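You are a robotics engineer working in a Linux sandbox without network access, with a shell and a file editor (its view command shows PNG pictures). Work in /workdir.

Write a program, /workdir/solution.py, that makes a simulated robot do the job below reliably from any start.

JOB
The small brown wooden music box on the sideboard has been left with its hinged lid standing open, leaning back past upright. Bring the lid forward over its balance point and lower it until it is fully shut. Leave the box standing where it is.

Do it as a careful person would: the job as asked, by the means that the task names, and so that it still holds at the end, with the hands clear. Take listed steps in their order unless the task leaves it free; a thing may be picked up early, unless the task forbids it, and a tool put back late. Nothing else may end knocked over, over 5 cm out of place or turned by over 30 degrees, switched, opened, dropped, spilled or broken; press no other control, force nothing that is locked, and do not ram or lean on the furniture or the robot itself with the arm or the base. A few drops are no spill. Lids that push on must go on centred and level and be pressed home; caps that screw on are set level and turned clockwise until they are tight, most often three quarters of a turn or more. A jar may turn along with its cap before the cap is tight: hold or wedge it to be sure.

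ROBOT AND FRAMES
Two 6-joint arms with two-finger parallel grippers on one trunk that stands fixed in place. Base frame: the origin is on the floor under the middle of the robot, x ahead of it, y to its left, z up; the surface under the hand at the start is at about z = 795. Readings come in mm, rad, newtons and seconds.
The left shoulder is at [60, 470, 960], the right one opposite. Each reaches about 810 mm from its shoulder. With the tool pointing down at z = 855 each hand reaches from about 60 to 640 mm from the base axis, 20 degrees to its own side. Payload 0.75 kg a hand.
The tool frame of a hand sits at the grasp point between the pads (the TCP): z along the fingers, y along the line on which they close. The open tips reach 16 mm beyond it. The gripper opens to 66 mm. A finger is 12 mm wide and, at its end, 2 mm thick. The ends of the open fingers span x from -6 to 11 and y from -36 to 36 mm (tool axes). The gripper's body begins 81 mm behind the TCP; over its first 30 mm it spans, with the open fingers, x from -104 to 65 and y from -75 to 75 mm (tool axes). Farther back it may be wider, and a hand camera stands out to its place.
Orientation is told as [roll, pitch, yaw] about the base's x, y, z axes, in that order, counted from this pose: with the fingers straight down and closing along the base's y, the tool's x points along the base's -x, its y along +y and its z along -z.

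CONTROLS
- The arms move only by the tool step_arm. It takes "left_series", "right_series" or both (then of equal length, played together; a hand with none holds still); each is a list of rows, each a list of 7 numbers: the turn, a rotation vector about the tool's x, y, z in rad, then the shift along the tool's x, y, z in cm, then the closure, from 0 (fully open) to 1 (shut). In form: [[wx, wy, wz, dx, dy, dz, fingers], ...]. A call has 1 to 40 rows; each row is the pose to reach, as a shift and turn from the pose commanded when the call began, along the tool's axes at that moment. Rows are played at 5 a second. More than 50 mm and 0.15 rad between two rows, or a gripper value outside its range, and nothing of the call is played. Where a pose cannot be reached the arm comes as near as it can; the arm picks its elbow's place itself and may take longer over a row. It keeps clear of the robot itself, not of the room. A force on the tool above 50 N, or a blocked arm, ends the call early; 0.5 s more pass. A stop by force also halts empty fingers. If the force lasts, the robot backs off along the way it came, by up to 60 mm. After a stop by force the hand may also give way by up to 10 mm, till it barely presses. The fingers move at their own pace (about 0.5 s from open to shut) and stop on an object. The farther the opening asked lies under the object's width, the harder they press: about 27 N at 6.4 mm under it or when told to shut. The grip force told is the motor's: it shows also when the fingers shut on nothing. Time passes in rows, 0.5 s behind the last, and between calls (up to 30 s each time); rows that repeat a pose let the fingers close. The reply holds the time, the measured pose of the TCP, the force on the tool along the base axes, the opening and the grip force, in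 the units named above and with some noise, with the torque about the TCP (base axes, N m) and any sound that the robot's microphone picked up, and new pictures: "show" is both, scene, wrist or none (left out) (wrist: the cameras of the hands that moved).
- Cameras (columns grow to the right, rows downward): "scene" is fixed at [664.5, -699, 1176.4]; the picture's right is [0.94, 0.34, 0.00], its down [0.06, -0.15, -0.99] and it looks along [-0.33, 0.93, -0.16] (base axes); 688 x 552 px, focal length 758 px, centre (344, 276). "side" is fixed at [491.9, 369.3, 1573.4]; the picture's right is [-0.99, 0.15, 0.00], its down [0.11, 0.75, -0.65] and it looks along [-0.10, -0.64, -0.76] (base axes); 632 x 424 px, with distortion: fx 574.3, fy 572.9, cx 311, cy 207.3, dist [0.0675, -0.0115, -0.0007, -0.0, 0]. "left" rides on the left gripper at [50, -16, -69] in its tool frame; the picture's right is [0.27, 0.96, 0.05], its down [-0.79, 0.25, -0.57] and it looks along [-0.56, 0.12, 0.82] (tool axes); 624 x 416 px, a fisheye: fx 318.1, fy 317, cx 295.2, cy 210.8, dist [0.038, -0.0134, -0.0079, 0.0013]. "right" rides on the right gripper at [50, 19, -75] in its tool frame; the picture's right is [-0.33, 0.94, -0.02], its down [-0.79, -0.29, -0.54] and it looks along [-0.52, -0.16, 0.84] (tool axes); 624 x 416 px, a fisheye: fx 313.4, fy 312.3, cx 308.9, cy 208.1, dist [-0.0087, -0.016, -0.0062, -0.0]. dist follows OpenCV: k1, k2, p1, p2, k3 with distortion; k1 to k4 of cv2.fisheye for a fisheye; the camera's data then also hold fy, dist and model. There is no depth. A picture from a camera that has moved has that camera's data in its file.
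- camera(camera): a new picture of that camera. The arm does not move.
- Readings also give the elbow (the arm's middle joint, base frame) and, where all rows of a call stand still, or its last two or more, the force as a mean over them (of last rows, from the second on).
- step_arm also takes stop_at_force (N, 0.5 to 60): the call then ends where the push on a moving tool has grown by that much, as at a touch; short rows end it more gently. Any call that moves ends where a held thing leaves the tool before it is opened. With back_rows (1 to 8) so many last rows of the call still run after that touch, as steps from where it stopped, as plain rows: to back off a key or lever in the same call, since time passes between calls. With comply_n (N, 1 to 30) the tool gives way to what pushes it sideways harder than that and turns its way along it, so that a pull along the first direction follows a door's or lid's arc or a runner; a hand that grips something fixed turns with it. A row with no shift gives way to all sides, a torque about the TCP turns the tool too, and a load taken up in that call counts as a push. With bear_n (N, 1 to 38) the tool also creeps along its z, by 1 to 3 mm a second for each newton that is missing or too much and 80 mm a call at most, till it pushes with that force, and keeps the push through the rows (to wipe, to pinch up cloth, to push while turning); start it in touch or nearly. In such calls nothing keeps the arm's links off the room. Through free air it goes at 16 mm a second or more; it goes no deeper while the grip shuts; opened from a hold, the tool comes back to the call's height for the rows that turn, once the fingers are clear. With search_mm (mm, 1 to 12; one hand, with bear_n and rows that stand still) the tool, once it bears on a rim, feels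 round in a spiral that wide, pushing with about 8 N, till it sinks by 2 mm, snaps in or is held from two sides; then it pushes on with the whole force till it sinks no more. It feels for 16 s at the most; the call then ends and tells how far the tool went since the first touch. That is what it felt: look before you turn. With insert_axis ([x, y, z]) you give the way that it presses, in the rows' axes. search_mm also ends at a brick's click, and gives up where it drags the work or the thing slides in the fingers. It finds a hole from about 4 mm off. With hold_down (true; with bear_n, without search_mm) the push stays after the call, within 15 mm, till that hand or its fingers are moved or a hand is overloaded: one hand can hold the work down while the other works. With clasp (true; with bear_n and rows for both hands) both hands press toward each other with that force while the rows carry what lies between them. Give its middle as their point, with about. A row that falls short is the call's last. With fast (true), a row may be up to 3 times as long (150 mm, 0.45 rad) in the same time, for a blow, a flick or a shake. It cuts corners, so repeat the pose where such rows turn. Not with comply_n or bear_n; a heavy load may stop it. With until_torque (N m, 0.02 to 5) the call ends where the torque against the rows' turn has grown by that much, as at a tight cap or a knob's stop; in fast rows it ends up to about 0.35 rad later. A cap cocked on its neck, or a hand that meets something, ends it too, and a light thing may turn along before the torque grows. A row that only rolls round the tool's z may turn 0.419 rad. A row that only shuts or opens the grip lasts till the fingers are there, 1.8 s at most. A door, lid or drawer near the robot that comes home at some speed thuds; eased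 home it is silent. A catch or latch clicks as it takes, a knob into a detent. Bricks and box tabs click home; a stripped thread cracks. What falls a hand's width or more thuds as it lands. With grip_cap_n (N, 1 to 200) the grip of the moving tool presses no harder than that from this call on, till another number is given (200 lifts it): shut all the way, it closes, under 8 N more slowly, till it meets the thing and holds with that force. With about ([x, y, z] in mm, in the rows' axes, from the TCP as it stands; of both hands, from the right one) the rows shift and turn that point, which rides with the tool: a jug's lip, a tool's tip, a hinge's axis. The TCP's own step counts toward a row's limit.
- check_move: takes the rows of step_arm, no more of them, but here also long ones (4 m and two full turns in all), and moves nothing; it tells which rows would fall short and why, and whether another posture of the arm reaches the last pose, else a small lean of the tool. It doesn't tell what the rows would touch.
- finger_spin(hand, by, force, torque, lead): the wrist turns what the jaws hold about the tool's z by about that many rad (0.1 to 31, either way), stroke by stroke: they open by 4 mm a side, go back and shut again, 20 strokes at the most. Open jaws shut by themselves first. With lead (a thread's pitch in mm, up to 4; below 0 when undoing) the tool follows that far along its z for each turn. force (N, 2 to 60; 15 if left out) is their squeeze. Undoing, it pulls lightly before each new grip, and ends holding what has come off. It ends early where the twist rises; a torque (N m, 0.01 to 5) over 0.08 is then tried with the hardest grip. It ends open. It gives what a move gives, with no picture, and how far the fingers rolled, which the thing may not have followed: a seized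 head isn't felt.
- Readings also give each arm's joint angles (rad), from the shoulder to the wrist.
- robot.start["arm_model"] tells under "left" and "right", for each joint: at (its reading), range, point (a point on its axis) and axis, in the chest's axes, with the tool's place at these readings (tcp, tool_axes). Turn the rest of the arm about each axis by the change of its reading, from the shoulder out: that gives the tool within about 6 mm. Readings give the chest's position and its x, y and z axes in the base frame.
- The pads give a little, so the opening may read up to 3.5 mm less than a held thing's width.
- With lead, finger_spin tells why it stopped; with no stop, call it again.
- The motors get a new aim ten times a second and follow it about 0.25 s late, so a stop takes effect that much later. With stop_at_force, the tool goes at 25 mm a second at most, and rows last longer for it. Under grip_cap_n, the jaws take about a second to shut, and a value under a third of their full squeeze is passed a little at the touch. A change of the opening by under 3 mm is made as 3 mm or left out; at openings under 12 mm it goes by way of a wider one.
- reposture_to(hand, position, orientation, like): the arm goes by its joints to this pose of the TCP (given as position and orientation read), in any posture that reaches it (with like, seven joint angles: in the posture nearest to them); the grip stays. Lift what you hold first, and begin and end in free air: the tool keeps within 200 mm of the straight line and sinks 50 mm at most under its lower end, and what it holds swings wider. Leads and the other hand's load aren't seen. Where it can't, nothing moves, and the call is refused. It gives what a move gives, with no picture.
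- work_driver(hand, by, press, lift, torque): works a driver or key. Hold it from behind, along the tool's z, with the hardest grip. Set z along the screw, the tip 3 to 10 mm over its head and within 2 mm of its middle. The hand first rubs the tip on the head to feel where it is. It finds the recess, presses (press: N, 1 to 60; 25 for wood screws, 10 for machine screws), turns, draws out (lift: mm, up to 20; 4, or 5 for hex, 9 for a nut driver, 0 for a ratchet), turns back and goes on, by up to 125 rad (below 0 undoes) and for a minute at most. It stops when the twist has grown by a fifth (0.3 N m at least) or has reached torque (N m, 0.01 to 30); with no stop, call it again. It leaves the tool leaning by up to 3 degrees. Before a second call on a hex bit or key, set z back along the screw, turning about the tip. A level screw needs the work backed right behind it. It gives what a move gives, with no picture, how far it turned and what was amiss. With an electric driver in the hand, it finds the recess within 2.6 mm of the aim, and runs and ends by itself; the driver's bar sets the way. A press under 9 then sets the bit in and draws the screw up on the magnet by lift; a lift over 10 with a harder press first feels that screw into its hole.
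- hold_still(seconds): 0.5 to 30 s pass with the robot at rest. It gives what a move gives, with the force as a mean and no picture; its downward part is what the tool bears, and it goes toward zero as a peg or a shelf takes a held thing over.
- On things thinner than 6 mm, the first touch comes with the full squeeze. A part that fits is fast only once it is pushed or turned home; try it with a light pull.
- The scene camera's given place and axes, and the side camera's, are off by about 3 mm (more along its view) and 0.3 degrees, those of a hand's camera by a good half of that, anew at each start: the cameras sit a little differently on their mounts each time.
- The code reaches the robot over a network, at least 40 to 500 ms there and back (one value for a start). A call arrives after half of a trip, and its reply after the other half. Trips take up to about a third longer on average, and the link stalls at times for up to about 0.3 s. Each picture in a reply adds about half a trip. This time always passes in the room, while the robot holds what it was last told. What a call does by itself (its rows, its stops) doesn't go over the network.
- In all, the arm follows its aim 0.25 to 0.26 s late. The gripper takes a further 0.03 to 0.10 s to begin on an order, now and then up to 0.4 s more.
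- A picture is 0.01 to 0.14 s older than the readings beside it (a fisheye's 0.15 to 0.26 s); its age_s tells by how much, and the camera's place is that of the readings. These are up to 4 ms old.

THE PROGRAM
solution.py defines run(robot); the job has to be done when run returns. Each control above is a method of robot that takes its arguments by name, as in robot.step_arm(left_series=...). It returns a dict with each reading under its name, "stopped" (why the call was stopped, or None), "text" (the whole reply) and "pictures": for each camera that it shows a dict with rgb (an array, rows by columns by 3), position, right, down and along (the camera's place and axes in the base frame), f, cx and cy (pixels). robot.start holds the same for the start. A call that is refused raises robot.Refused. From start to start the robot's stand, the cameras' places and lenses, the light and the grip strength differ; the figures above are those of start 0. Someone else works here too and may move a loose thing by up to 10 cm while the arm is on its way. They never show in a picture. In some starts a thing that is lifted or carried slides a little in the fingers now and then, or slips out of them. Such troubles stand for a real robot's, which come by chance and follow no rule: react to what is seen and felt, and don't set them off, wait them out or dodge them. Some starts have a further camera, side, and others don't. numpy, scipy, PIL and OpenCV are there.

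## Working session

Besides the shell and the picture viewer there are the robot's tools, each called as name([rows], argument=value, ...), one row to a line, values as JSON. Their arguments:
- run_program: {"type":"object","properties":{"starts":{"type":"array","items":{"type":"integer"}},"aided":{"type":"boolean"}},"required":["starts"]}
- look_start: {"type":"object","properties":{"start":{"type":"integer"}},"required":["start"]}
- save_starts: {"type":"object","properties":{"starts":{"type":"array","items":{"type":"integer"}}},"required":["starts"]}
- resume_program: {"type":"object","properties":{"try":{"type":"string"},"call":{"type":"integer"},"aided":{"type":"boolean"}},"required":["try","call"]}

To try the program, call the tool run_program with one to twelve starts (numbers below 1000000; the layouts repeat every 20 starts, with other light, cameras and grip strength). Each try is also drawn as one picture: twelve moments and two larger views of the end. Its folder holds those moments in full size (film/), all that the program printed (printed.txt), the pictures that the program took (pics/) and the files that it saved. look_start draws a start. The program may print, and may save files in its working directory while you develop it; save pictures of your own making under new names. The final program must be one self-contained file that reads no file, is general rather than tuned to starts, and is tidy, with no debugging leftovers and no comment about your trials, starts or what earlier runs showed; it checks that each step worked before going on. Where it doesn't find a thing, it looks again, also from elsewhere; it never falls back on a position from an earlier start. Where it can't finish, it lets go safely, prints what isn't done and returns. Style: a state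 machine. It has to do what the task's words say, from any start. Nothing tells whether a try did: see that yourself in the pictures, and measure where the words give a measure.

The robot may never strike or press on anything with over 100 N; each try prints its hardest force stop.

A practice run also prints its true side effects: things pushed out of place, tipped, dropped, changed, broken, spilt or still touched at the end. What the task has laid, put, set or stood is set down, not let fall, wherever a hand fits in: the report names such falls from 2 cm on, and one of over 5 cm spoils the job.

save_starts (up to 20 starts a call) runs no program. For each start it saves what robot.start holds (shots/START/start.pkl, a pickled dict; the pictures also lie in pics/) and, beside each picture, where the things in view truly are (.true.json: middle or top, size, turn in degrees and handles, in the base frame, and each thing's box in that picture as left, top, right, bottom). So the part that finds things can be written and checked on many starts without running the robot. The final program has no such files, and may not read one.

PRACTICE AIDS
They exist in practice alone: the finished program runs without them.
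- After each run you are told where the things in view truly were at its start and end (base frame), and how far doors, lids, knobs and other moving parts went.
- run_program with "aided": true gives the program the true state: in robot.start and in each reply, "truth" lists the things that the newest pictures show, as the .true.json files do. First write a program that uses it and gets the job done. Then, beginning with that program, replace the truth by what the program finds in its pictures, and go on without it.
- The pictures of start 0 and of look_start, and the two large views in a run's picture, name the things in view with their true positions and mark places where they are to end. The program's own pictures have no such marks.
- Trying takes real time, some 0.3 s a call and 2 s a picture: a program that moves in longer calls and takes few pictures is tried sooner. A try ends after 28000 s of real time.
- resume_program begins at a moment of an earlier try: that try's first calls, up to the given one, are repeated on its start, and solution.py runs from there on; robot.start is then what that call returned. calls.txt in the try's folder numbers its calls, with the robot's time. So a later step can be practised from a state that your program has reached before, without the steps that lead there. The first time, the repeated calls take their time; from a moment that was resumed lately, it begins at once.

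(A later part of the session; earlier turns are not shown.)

View /workdir/runs/013_start300/film.png

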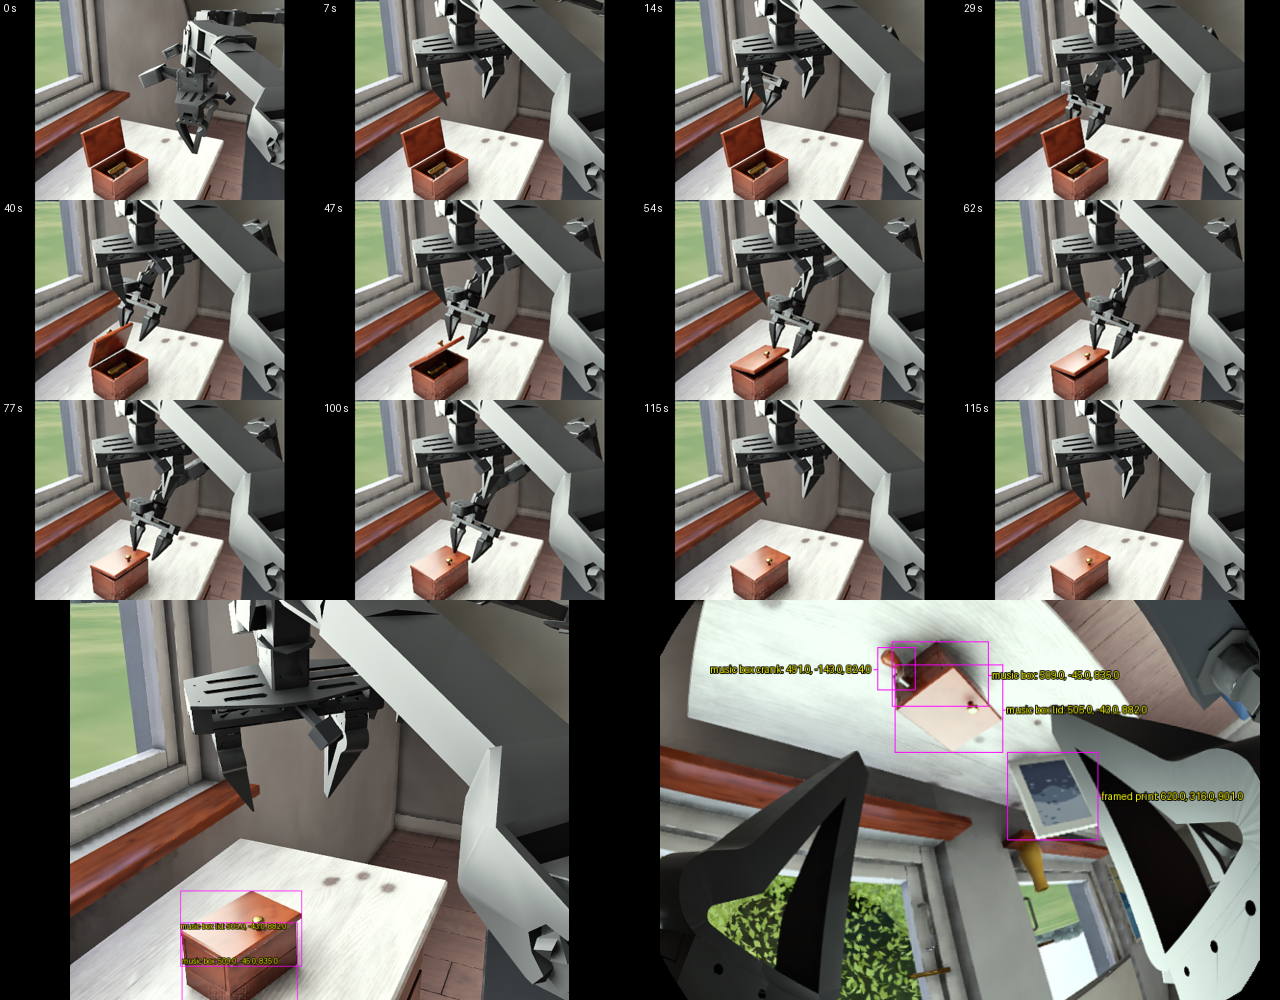

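View /workdir/runs/013_start308/film.png

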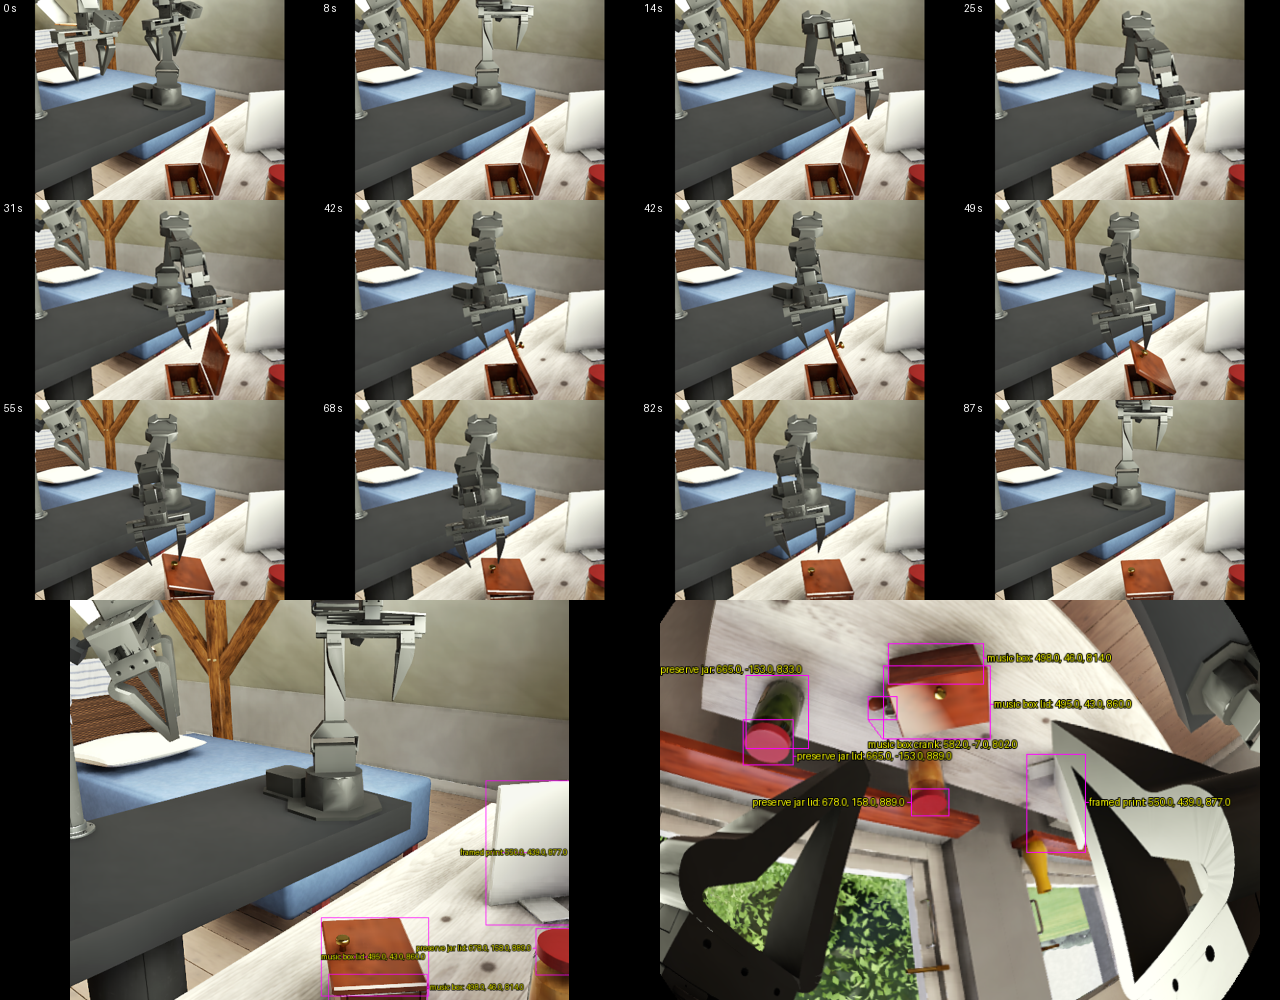

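run_program(starts=[310,311,312,313,314,315,316,317,318,319])

```text
start 310: the program ran to its end; ended at 134 s after 77 calls; force stops 0; side effects: none; picture: runs/014_start310/film.png
truly, at the start (base frame, mm): music box lid middle [502.0, 6.0, 911.0], turned to 100.0 degrees (shut 0.0, open 100.0); music box drum middle [458.0, 12.0, 831.0], turned to 0.0 degrees (shut 0.0, open 360.0); music box middle [441.0, 15.0, 820.0], turned -98.0 degrees; music box crank middle [443.0, -86.0, 808.0], turned to 0.0 degrees (shut 0.0, open 360.0); framed print middle [562.0, 357.0, 883.0], turned -63.0 degrees; preserve jar lid middle [654.0, 219.0, 874.0], turned 163.0 degrees; preserve jar middle [654.0, 219.0, 829.0], turned 163.0 degrees; east sideboard drawer middle [414.0, -42.0, 665.0], slid to 0.0 (shut 0.0, open 290.0)
truly, at the end (base frame, mm): music box lid middle [436.0, 15.0, 866.0], turned to -0.0 degrees (shut 0.0, open 100.0); music box crank middle [443.0, -86.0, 808.0], turned to -0.0 degrees (shut 0.0, open 360.0); framed print middle [562.0, 357.0, 883.0], turned -63.0 degrees; music box middle [441.0, 15.0, 820.0], turned -98.0 degrees; preserve jar lid middle [654.0, 219.0, 874.0], turned 163.0 degrees
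truly, parts that move: music box lid turns from 0 (shut) to 100 (open) degrees: 100 at the start, -0 to 100 on the way, -0 at the end; music box drum turns from 0 (shut) to 360 (open) degrees: 0 at the start, 0 to 0 on the way, -0 at the end; music box crank turns from 0 (shut) to 360 (open) degrees: 0 at the start, 0 to 0 on the way, -0 at the end; east sideboard drawer slides from 0 (shut) to 290 (open) mm: 0 at the start, 0 to 0 on the way, 0 at the end
The box is at [458.  14. 864.], its lid at 101 degrees.
Done: the lid is shut.

start 311: the program ran to its end; ended at 119 s after 72 calls; force stops 0; side effects: none; picture: runs/014_start311/film.png
truly, at the start (base frame, mm): music box lid middle [537.0, 41.0, 942.0], turned to 92.5 degrees (shut 0.0, open 100.0); music box drum middle [505.0, 21.0, 860.0], turned to 0.0 degrees (shut 0.0, open 360.0); music box middle [490.0, 12.0, 849.0], turned -58.0 degrees; music box crank middle [557.0, -63.0, 838.0], turned to -0.0 degrees (shut 0.0, open 360.0); dye jar lid middle [644.0, -199.0, 927.0], turned -38.0 degrees; preserve jar lid middle [640.0, 218.0, 907.0], turned 151.0 degrees; east sideboard drawer middle [449.0, -34.0, 691.0], slid to 0.0 (shut 0.0, open 299.0); framed print middle [602.0, 374.0, 916.0], turned -96.0 degrees; preserve jar middle [640.0, 218.0, 860.0], turned 151.0 degrees; dye jar middle [644.0, -199.0, 871.0], turned -38.0 degrees
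truly, at the end (base frame, mm): music box lid middle [487.0, 10.0, 895.0], turned to -0.0 degrees (shut 0.0, open 100.0); dye jar lid middle [644.0, -199.0, 927.0], turned -38.0 degrees; music box drum middle [505.0, 21.0, 860.0], turned to -0.0 degrees (shut 0.0, open 360.0); framed print middle [602.0, 374.0, 916.0], turned -96.0 degrees; preserve jar lid middle [640.0, 218.0, 907.0], turned 151.0 degrees; music box middle [490.0, 12.0, 849.0], turned -58.0 degrees; music box crank middle [557.0, -63.0, 838.0], turned to 0.0 degrees (shut 0.0, open 360.0); dye jar middle [644.0, -199.0, 871.0], turned -38.0 degrees; preserve jar middle [640.0, 218.0, 860.0], turned 151.0 degrees
truly, parts that move: music box lid turns from 0 (shut) to 100 (open) degrees: 92.5 at the start, -0 to 92.5 on the way, -0 at the end; music box drum turns from 0 (shut) to 360 (open) degrees: 0 at the start, 0 to 0 on the way, -0 at the end; music box crank turns from 0 (shut) to 360 (open) degrees: -0 at the start, -0 to -0 on the way, 0 at the end; east sideboard drawer slides from 0 (shut) to 299 (open) mm: 0 at the start, 0 to 0 on the way, 0 at the end
The box is at [503.  18. 888.], its lid at 92 degrees.
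Done: the lid is shut.

start 312: the program ran to its end; ended at 120 s after 72 calls; force stops 0; side effects: none; picture: runs/014_start312/film.png
truly, at the start (base frame, mm): music box lid middle [506.0, -7.0, 858.0], turned to 93.4 degrees (shut 0.0, open 100.0); music box crank middle [466.0, -97.0, 763.0], turned to -0.0 degrees (shut 0.0, open 360.0); music box drum middle [471.0, -5.0, 784.0], turned to 0.0 degrees (shut 0.0, open 360.0); music box middle [455.0, -4.0, 774.0], turned -94.0 degrees; framed print middle [552.0, 339.0, 836.0], turned -131.0 degrees; preserve jar lid middle [643.0, 195.0, 847.0], turned 61.0 degrees; preserve jar middle [643.0, 195.0, 795.0], turned 61.0 degrees; east sideboard drawer middle [416.0, -47.0, 632.0], slid to 0.0 (shut 0.0, open 272.0)
truly, at the end (base frame, mm): music box lid middle [451.0, -4.0, 815.0], turned to -0.0 degrees (shut 0.0, open 100.0); music box crank middle [466.0, -97.0, 763.0], turned to -0.0 degrees (shut 0.0, open 360.0); framed print middle [552.0, 339.0, 836.0], turned -131.0 degrees; music box middle [455.0, -4.0, 774.0], turned -94.0 degrees; preserve jar lid middle [643.0, 195.0, 847.0], turned 61.0 degrees
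truly, parts that move: music box lid turns from 0 (shut) to 100 (open) degrees: 93.4 at the start, -0 to 93.4 on the way, -0 at the end; music box crank turns from 0 (shut) to 360 (open) degrees: -0 at the start, -0 to -0 on the way, -0 at the end; music box drum turns from 0 (shut) to 360 (open) degrees: 0 at the start, 0 to 0 on the way, -0 at the end; east sideboard drawer slides from 0 (shut) to 272 (open) mm: 0 at the start, 0 to 0 on the way, 0 at the end
The box is at [473.  -4. 810.], its lid at 93 degrees.
Done: the lid is shut.

start 313: the program ran to its end; ended at 317 s after 240 calls; force stops 0; side effects: music box was pushed out of place; picture: runs/014_start313/film.png
truly, at the start (base frame, mm): music box lid middle [527.0, -33.0, 928.0], turned to 100.0 degrees (shut 0.0, open 100.0); music box drum middle [482.0, -30.0, 845.0], turned to -0.0 degrees (shut 0.0, open 360.0); music box middle [463.0, -29.0, 834.0], turned -94.0 degrees; music box crank middle [475.0, -133.0, 821.0], turned to -0.0 degrees (shut 0.0, open 360.0); framed print middle [546.0, 357.0, 899.0], turned -100.0 degrees
truly, at the end (base frame, mm): music box lid middle [374.0, -3.0, 929.0], turned to 76.8 degrees (shut 0.0, open 100.0); music box crank middle [271.0, -27.0, 821.0], turned to 0.0 degrees (shut 0.0, open 360.0); music box drum middle [363.0, 18.0, 845.0], turned to 0.0 degrees (shut 0.0, open 360.0); music box middle [355.0, 35.0, 834.0], turned -154.0 degrees; framed print middle [546.0, 357.0, 899.0], turned -100.0 degrees
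truly, parts that move: music box lid turns from 0 (shut) to 100 (open) degrees: 100 at the start, 76.8 to 100 on the way, 76.8 at the end; music box drum turns from 0 (shut) to 360 (open) degrees: -0 at the start, -0 to -0 on the way, 0 at the end; music box crank turns from 0 (shut) to 360 (open) degrees: -0 at the start, -0 to -0 on the way, 0 at the end; east sideboard drawer slides from 0 (shut) to 297 (open) mm: 0 at the start, 0 to 0 on the way, 0 at the end
The box is at [473. -29. 872.], its lid at 100 degrees.
TIP: the box has moved
The box is at [441. -31. 867.], its lid at 88 degrees.
TIP: the box has moved
The box is at [416. -21. 870.], its lid at 87 degrees.
TIP: the box has moved
The box is at [396. -10. 880.], its lid at 85 degrees.
TIP: the box has moved
The box is at [380.  -3. 876.], its lid at 80 degrees.
TIP: the box has moved
The box is at [366.   7. 870.], its lid at 81 degrees.
TIP: the box has moved
Not done: the lid could not be seen to be shut.

start 314: the program ran to its end; ended at 116 s after 74 calls; force stops 0; side effects: none; picture: runs/014_start314/film.png
truly, at the start (base frame, mm): music box lid middle [555.0, 57.0, 919.0], turned to 100.0 degrees (shut 0.0, open 100.0); music box drum middle [513.0, 72.0, 838.0], turned to 0.0 degrees (shut 0.0, open 360.0); music box middle [495.0, 77.0, 827.0], turned -109.0 degrees; music box crank middle [479.0, -25.0, 815.0], turned to 0.0 degrees (shut 0.0, open 360.0); framed print middle [580.0, 425.0, 893.0], turned -138.0 degrees; east sideboard drawer middle [472.0, 14.0, 670.0], slid to 0.0 (shut 0.0, open 297.0)
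truly, at the end (base frame, mm): music box lid middle [491.0, 79.0, 872.0], turned to -0.0 degrees (shut 0.0, open 100.0); music box crank middle [479.0, -25.0, 815.0], turned to 0.0 degrees (shut 0.0, open 360.0); music box middle [495.0, 77.0, 827.0], turned -109.0 degrees; framed print middle [580.0, 425.0, 893.0], turned -138.0 degrees
truly, parts that move: music box lid turns from 0 (shut) to 100 (open) degrees: 100 at the start, -0 to 100 on the way, -0 at the end; music box drum turns from 0 (shut) to 360 (open) degrees: 0 at the start, 0 to 0 on the way, -0 at the end; music box crank turns from 0 (shut) to 360 (open) degrees: 0 at the start, 0 to 0 on the way, 0 at the end; east sideboard drawer slides from 0 (shut) to 297 (open) mm: 0 at the start, 0 to 0 on the way, 0 at the end
The box is at [512.  76. 864.], its lid at 99 degrees.
Done: the lid is shut.

start 315: the program ran to its end; ended at 112 s after 72 calls; force stops 0; side effects: none; picture: runs/014_start315/film.png
truly, at the start (base frame, mm): music box lid middle [500.0, -15.0, 850.0], turned to 100.0 degrees (shut 0.0, open 100.0); music box drum middle [463.0, -33.0, 775.0], turned to 0.0 degrees (shut 0.0, open 360.0); music box middle [449.0, -40.0, 765.0], turned -64.0 degrees; framed print middle [525.0, 299.0, 825.0], turned -129.0 degrees; music box crank middle [504.0, -115.0, 754.0], turned to 0.0 degrees (shut 0.0, open 360.0); preserve jar lid middle [600.0, -330.0, 836.0], turned 158.0 degrees; preserve jar middle [600.0, -330.0, 783.0], turned 158.0 degrees
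truly, at the end (base frame, mm): music box lid middle [445.0, -42.0, 808.0], turned to -0.0 degrees (shut 0.0, open 100.0); framed print middle [525.0, 299.0, 825.0], turned -129.0 degrees; music box drum middle [463.0, -33.0, 775.0], turned to 0.0 degrees (shut 0.0, open 360.0); music box middle [449.0, -40.0, 765.0], turned -64.0 degrees; music box crank middle [504.0, -115.0, 754.0], turned to -0.0 degrees (shut 0.0, open 360.0); preserve jar lid middle [600.0, -330.0, 836.0], turned 158.0 degrees; preserve jar middle [600.0, -330.0, 783.0], turned 158.0 degrees
truly, parts that move: music box lid turns from 0 (shut) to 100 (open) degrees: 100 at the start, -0 to 100 on the way, -0 at the end; music box drum turns from 0 (shut) to 360 (open) degrees: 0 at the start, 0 to 0 on the way, 0 at the end; music box crank turns from 0 (shut) to 360 (open) degrees: 0 at the start, 0 to 0 on the way, -0 at the end; east sideboard drawer slides from 0 (shut) to 274 (open) mm: 0 at the start, 0 to 0 on the way, 0 at the end
The box is at [460. -33. 797.], its lid at 100 degrees.
Done: the lid is shut.

start 316: the program ran to its end; ended at 94 s after 68 calls; force stops 0; side effects: none; picture: runs/014_start316/film.png
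truly, at the start (base frame, mm): music box lid middle [540.0, 181.0, 953.0], turned to 100.0 degrees (shut 0.0, open 100.0); lid middle [642.0, 348.0, 987.0], turned 46.0 degrees; framed print middle [545.0, 516.0, 929.0], turned -37.0 degrees; music box drum middle [509.0, 147.0, 871.0], turned to 0.0 degrees (shut 0.0, open 360.0); music box middle [497.0, 134.0, 860.0], turned -42.0 degrees; coffee jar middle [642.0, 348.0, 909.0], turned 46.0 degrees; music box crank middle [586.0, 78.0, 848.0], turned to 0.0 degrees (shut 0.0, open 360.0); east sideboard drawer middle [474.0, 66.0, 701.0], slid to 0.0 (shut 0.0, open 303.0)
truly, at the end (base frame, mm): music box lid middle [494.0, 130.0, 905.0], turned to -0.0 degrees (shut 0.0, open 100.0); lid middle [642.0, 348.0, 987.0], turned 46.0 degrees; music box drum middle [509.0, 147.0, 871.0], turned to -0.0 degrees (shut 0.0, open 360.0); framed print middle [545.0, 516.0, 929.0], turned -37.0 degrees; music box middle [497.0, 134.0, 860.0], turned -42.0 degrees; coffee jar middle [642.0, 348.0, 909.0], turned 46.0 degrees
truly, parts that move: music box lid turns from 0 (shut) to 100 (open) degrees: 100 at the start, -0 to 100 on the way, -0 at the end; music box drum turns from 0 (shut) to 360 (open) degrees: 0 at the start, 0 to 0 on the way, -0 at the end; music box crank turns from 0 (shut) to 360 (open) degrees: 0 at the start, 0 to 0 on the way, -0 at the end; east sideboard drawer slides from 0 (shut) to 303 (open) mm: 0 at the start, 0 to 0 on the way, 0 at the end
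The box is at [507. 147. 894.], its lid at 100 degrees.
Done: the lid is shut.

start 317: the program ran to its end; ended at 135 s after 74 calls; force stops 0; side effects: none; picture: runs/014_start317/film.png
truly, at the start (base frame, mm): music box lid middle [580.0, -48.0, 947.0], turned to 93.2 degrees (shut 0.0, open 100.0); music box crank middle [507.0, -133.0, 838.0], turned to -0.0 degrees (shut 0.0, open 360.0); music box drum middle [542.0, -34.0, 862.0], turned to 0.0 degrees (shut 0.0, open 360.0); music box middle [525.0, -28.0, 851.0], turned -110.0 degrees; book middle [642.0, -292.0, 906.0], turned -57.0 degrees; preserve jar lid middle [706.0, -121.0, 929.0], turned -178.0 degrees; framed print middle [619.0, 347.0, 917.0], turned -89.0 degrees; east sideboard drawer middle [474.0, -78.0, 692.0], slid to 0.0 (shut 0.0, open 299.0)
truly, at the end (base frame, mm): music box lid middle [520.0, -26.0, 897.0], turned to -0.0 degrees (shut 0.0, open 100.0); music box crank middle [507.0, -133.0, 838.0], turned to -0.0 degrees (shut 0.0, open 360.0); book middle [642.0, -292.0, 906.0], turned -57.0 degrees; music box middle [525.0, -28.0, 851.0], turned -110.0 degrees; framed print middle [619.0, 347.0, 917.0], turned -89.0 degrees; preserve jar lid middle [706.0, -121.0, 929.0], turned -178.0 degrees; lid middle [703.0, 118.0, 924.0], turned 24.0 degrees; preserve jar middle [706.0, -121.0, 871.0], turned -178.0 degrees
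truly, parts that move: music box lid turns from 0 (shut) to 100 (open) degrees: 93.2 at the start, -0 to 93.2 on the way, -0 at the end; music box crank turns from 0 (shut) to 360 (open) degrees: -0 at the start, -0 to -0 on the way, -0 at the end; music box drum turns from 0 (shut) to 360 (open) degrees: 0 at the start, 0 to 0 on the way, 0 at the end; east sideboard drawer slides from 0 (shut) to 299 (open) mm: 0 at the start, 0 to 0 on the way, 0 at the end
The box is at [543. -35. 896.], its lid at 93 degrees.
Done: the lid is shut.

start 318: the program ran to its end; ended at 96 s after 66 calls; force stops 0; side effects: none; picture: runs/014_start318/film.png
truly, at the start (base frame, mm): music box lid middle [509.0, 168.0, 934.0], turned to 92.2 degrees (shut 0.0, open 100.0); framed print middle [546.0, 487.0, 905.0], turned -142.0 degrees; music box drum middle [487.0, 138.0, 851.0], turned to 0.0 degrees (shut 0.0, open 360.0); music box middle [476.0, 123.0, 840.0], turned -36.0 degrees; yarn cone middle [618.0, 318.0, 881.0], turned 176.0 degrees; music box crank middle [569.0, 78.0, 828.0], turned to -0.0 degrees (shut 0.0, open 360.0); east sideboard drawer middle [462.0, 63.0, 684.0], slid to 0.0 (shut 0.0, open 294.0); preserve jar lid middle [692.0, 10.0, 917.0], turned 121.0 degrees
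truly, at the end (base frame, mm): music box lid middle [474.0, 119.0, 886.0], turned to -0.0 degrees (shut 0.0, open 100.0); music box drum middle [487.0, 137.0, 851.0], turned to 0.0 degrees (shut 0.0, open 360.0); music box middle [477.0, 123.0, 840.0], turned -36.0 degrees; framed print middle [546.0, 487.0, 905.0], turned -142.0 degrees; yarn cone middle [618.0, 318.0, 881.0], turned 176.0 degrees
truly, parts that move: music box lid turns from 0 (shut) to 100 (open) degrees: 92.2 at the start, -0 to 92.2 on the way, -0 at the end; music box drum turns from 0 (shut) to 360 (open) degrees: 0 at the start, 0 to 0 on the way, 0 at the end; music box crank turns from 0 (shut) to 360 (open) degrees: -0 at the start, -0 to -0 on the way, 0 at the end; east sideboard drawer slides from 0 (shut) to 294 (open) mm: 0 at the start, 0 to 0 on the way, 0 at the end
The box is at [488. 135. 881.], its lid at 92 degrees.
Done: the lid is shut.

start 319: the program ran to its end; ended at 88 s after 65 calls; force stops 0; side effects: none; picture: runs/014_start319/film.png
truly, at the start (base frame, mm): music box lid middle [498.0, -60.0, 826.0], turned to 100.0 degrees (shut 0.0, open 100.0); music box drum middle [465.0, -38.0, 754.0], turned to 0.0 degrees (shut 0.0, open 360.0); framed print middle [539.0, 278.0, 803.0], turned -106.0 degrees; music box middle [452.0, -29.0, 745.0], turned -123.0 degrees; music box crank middle [416.0, -112.0, 734.0], turned to 0.0 degrees (shut 0.0, open 360.0); preserve jar lid middle [588.0, -324.0, 795.0], turned 9.0 degrees
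truly, at the end (base frame, mm): music box lid middle [449.0, -27.0, 785.0], turned to -0.0 degrees (shut 0.0, open 100.0); framed print middle [539.0, 278.0, 803.0], turned -106.0 degrees; music box crank middle [417.0, -111.0, 734.0], turned to -0.0 degrees (shut 0.0, open 360.0); music box middle [453.0, -29.0, 745.0], turned -124.0 degrees; preserve jar lid middle [588.0, -324.0, 795.0], turned 9.0 degrees
truly, parts that move: music box lid turns from 0 (shut) to 100 (open) degrees: 100 at the start, -0 to 100 on the way, -0 at the end; music box drum turns from 0 (shut) to 360 (open) degrees: 0 at the start, 0 to 0 on the way, -0 at the end; music box crank turns from 0 (shut) to 360 (open) degrees: 0 at the start, 0 to 0 on the way, -0 at the end; east sideboard drawer slides from 0 (shut) to 262 (open) mm: 0 at the start, 0 to 0 on the way, 0 at the end
The box is at [465. -41. 776.], its lid at 99 degrees.
Done: the lid is shut.
```

View /workdir/runs/014_start313/film.png

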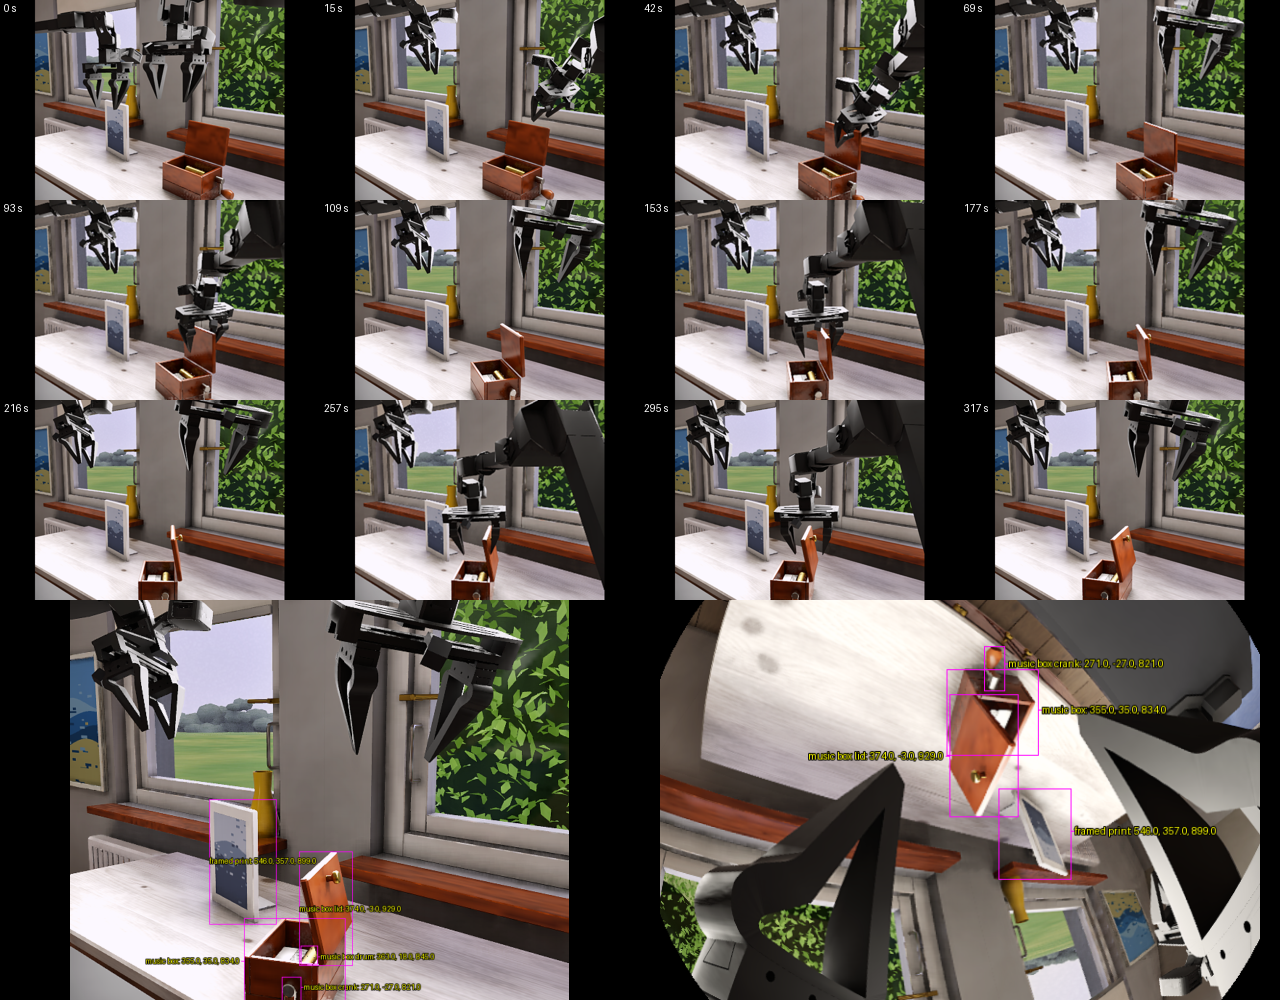

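```bash
cd /workdir && ls runs/014_start313 runs/014_start313/film && ls runs/014_start313/pics | head -40 && head -60 runs/014_start313/calls.txt | cut -c1-260; ls dev; cat dev/wrap.py; sed -n 335,362p solution.py
```

```text
runs/014_start313:
calls.txt
film
film.png
pics
printed.txt
solution.py

runs/014_start313/film:
00_0s.png
01_15s.png
02_42s.png
03_69s.png
04_93s.png
05_109s.png
06_153s.png
07_177s.png
08_216s.png
09_257s.png
10_295s.png
11_317s.png
000_left.json
000_left.png
000_right.json
000_right.png
000_scene.json
000_scene.png
000_side.json
000_side.png
004_scene.json
004_scene.png
005_right.json
005_right.png
006_left.json
006_left.png
007_side.json
007_side.png
011_scene.json
011_scene.png
012_left.json
012_left.png
013_side.json
013_side.png
025_scene.json
025_scene.png
026_left.json
026_left.png
027_side.json
027_side.png
044_scene.json
044_scene.png
045_left.json
045_left.png
046_side.json
046_side.png
053_scene.json
053_scene.png
054_right.json
054_right.png
055_left.json
055_left.png
1 5.1 s step_arm
2 7.6 s step_arm
3 7.8 s camera
4 8.1 s camera
5 8.5 s camera
6 8.9 s camera
7 11.6 s check_move
8 14.7 s step_arm
9 14.9 s camera
10 15.2 s camera
11 15.5 s camera
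12 17.4 s step_arm
13 18.5 s step_arm
14 19.8 s step_arm
15 20.9 s step_arm
16 21.9 s step_arm
17 23.0 s step_arm
18 24.1 s step_arm
19 25.1 s step_arm
20 26.2 s step_arm
21 26.4 s camera
22 26.7 s camera
23 27.0 s camera
24 28.9 s step_arm
25 30.4 s step_arm
26 32.0 s step_arm
27 33.3 s step_arm
28 34.4 s step_arm
29 35.7 s step_arm
30 37.1 s step_arm
31 38.4 s step_arm
32 39.9 s step_arm
33 41.2 s step_arm
34 42.4 s step_arm
35 43.7 s step_arm
36 45.0 s step_arm
37 45.2 s camera
38 45.5 s camera
39 45.8 s camera
40 48.7 s step_arm
41 50.1 s step_arm
42 53.2 s step_arm
43 54.3 s step_arm
44 55.4 s step_arm
45 55.5 s camera
46 55.9 s camera
47 56.1 s camera
48 56.4 s camera
49 68.6 s check_move
50 71.3 s step_arm
51 71.5 s camera
52 71.8 s camera
53 72.0 s camera
54 74.0 s step_arm
55 75.0 s step_arm
56 76.1 s step_arm
57 77.2 s step_arm
58 78.2 s step_arm
59 79.3 s step_arm
60 80.4 s step_arm
aided.py
base.py
calib.py
col.py
data.py
faults.py
final.py
final_v1.py
mont.py
t1.py
thud.py
tscore.py
tseq.py
tstart.py
ttrack.py
tv.py
tver.py
vision.py
vision_v1.py
wrap.py


# ---- dev wrapper
import pickle
class Tracer:
    def __init__(s, robot, drop=()):
        s.r=robot; s.Refused=robot.Refused; s.start=dict(robot.start)
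        s.start['pictures']={k:v for k,v in robot.start['pictures'].items() if k not in drop}
        s.job=None; s.pics=[]; s.state=''
    def log(s,*a): print(*a,file=open('trace.txt','a'))
    def camera(s,**k):
        r=s.r.camera(**k); s.pics.append((s.state,r,{n:a.reading for n,a in s.job.arms.items()})); return r
    def check_move(s,**k):
        r=s.r.check_move(**k); s.log('check',list(k),r['text']); return r
    def step_arm(s,**k):
        r=s.r.step_arm(**k); side=[n for n in k if n.endswith('series')][0][:-7]
        c=s.job.arms[side].command; row=np.array(k[side+'_series'][-1]); cp=c.position+c.axes@row[3:6]*10
        T={t['name']:t for t in r.get('truth') or []}
        extra=[l for l in r['text'].split('\n') if not l.startswith(('left_','right_','chest','t:')) and 'allow' not in l]
        p=np.array(r[side+'_position'])
        s.log(s.state,side[0],'t',r['t'],'p',p,'err',(p-cp).round(1),'F',r[side+'_ft_force'],'lid',T.get('music box lid',{}).get('now'),T.get('music box',{}).get('centre'),T.get('music box',{}).get('yaw'),extra)
        if extra: print(s.state,extra)
        return r
_track=track
def track(views,box):
    s=_track(views,box)
    print('TRACK',(s.box.hinge-box.hinge).round(1),np.degrees([s.box.heading-box.heading,s.box.angle]).round(1),{k:round(float(v),2) for k,v in s.agreement.items()},file=open('trace.txt','a'))
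    return s
def run(robot):
    np.set_printoptions(suppress=True,linewidth=200)
    t=Tracer(robot,DROP); job=Job(t); t.job=job
    t.log('aim',job.aim.round())
    for st in State:
        n=st.name.lower()
        if hasattr(job,n):
            def w(f=getattr(job,n),n=n):
                t.state=n; r=f()
                if n=='survey' and job.sighting: t.log('box',np.round(job.sighting.box,2),job.sighting.agreement)
                if n=='hover': print(job.fork.arm.side,'lean',np.degrees(job.fork.lean).round(),'cams',len(job.cameras))
                return r
            setattr(job,n,w)
    job.run()
    pickle.dump(dict(start=robot.start,pics=t.pics),open('pics.pkl','wb'))
    def witnesses(self, share):
        """How many cameras show more than that share of the outline."""
        return sum(agreement > share for agreement in self.agreement.values())


def refine(views, box, errors, known_size):
    """Fits the box and all cameras' errors to the outlines together."""
    size, scale_spread, shape_spread = (TYPICAL_SIZE, 0.12, 0.06) if known_size is None else (known_size, 0.01, 0.01)
    values = np.concatenate([box, *errors])
    expected = np.r_[box[:4], size, box.angle, np.zeros(6 * len(views))]
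    spreads = np.concatenate([[100, 100, 100, 1], shape_spread * size, [0.3], *(view.spread for view in views)])
    covariance = np.diag(spreads ** 2)
    covariance[4:7, 4:7] += scale_spread ** 2 * np.outer(size, size)
    prior = np.linalg.inv(covariance)
    for reach in (14, 12, 10, 8, 6, 5, 4, 3):
        edges = [view.find_edges(Box(*values[:8]), error, reach)
                 for view, error in zip(views, values[8:].reshape(-1, 6))]
        for _ in range(2):
            curvature, slope = prior.copy(), prior @ (values - expected)
            for n, (view, found) in enumerate(zip(views, edges)):
                own = np.r_[:8, 8 + 6 * n:14 + 6 * n]
                misses = found.misses(view, values[own])
                rates = np.array([found.misses(view, values[own] + 1e-4 * way) - misses for way in np.eye(14)]) / 1e-4
                weighted = rates * 0.5 / (1 + (misses / (0.3 * reach)) ** 2)
                curvature[np.ix_(own, own)] += weighted @ rates.T
                slope[own] += weighted @ misses
            values = values - np.linalg.solve(curvature, slope)
            values[4:8] = np.clip(values[4:8], [*0.6 * size, -0.03], [*1.5 * size, 2.2])
```

```bash
cd /workdir && cp dev/final.py dev/final_v2.py && (cat dev/final.py dev/wrap.py; echo "DROP=()"; echo "MAX_SETBACKS=1") > solution.py && ls runs | tail -70 | tr '\n' ' '; echo; grep -h TRACK runs/007_*/trace.txt | head -40
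```

```text
006_start121 006_start122 006_start124 006_start125 006_start126 006_start128 006_start131 006_start132 006_start134 006_start136 006_start139 007_start200 007_start203 007_start207 007_start210 007_start213 007_start215 008_start200 009_start200 010_start201 010_start202 010_start204 010_start205 010_start206 010_start208 010_start209 010_start211 010_start212 010_start214 010_start216 010_start218 011_start202 011_start204 011_start216 011_start217 011_start218 011_start219 011_start222 011_start224 011_start227 011_start231 011_start236 011_start238 012_start200 012_start202 012_start203 012_start205 012_start207 012_start210 012_start215 013_start300 013_start301 013_start302 013_start303 013_start304 013_start305 013_start306 013_start307 013_start308 013_start309 014_start310 014_start311 014_start312 014_start313 014_start314 014_start315 014_start316 014_start317 014_start318 014_start319 
```

run_program(starts=[313], aided=true)

```text
start 313: the program ran to its end; ended at 53 s after 42 calls; force stops 0; side effects: none; picture: runs/015_start313/film.png
truly, at the start (base frame, mm): music box lid middle [527.0, -33.0, 928.0], turned to 100.0 degrees (shut 0.0, open 100.0); music box drum middle [482.0, -30.0, 845.0], turned to -0.0 degrees (shut 0.0, open 360.0); music box middle [463.0, -29.0, 834.0], turned -94.0 degrees; music box crank middle [475.0, -133.0, 821.0], turned to -0.0 degrees (shut 0.0, open 360.0); framed print middle [546.0, 357.0, 899.0], turned -100.0 degrees
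truly, at the end (base frame, mm): music box lid middle [478.0, -42.0, 930.0], turned to 89.2 degrees (shut 0.0, open 100.0); music box crank middle [411.0, -128.0, 821.0], turned to -0.0 degrees (shut 0.0, open 360.0); music box drum middle [445.0, -30.0, 845.0], turned to 0.0 degrees (shut 0.0, open 360.0); music box middle [427.0, -24.0, 834.0], turned -109.0 degrees; framed print middle [546.0, 357.0, 899.0], turned -100.0 degrees
truly, parts that move: music box lid turns from 0 (shut) to 100 (open) degrees: 100 at the start, 89.2 to 100 on the way, 89.2 at the end; music box drum turns from 0 (shut) to 360 (open) degrees: -0 at the start, -0 to -0 on the way, 0 at the end; music box crank turns from 0 (shut) to 360 (open) degrees: -0 at the start, -0 to -0 on the way, -0 at the end; east sideboard drawer slides from 0 (shut) to 297 (open) mm: 0 at the start, 0 to 0 on the way, 0 at the end
The box is at [474. -29. 872.], its lid at 100 degrees.
right lean 35.0 cams 4
TIP: the box has moved
Not done: the lid could not be seen to be shut.
```

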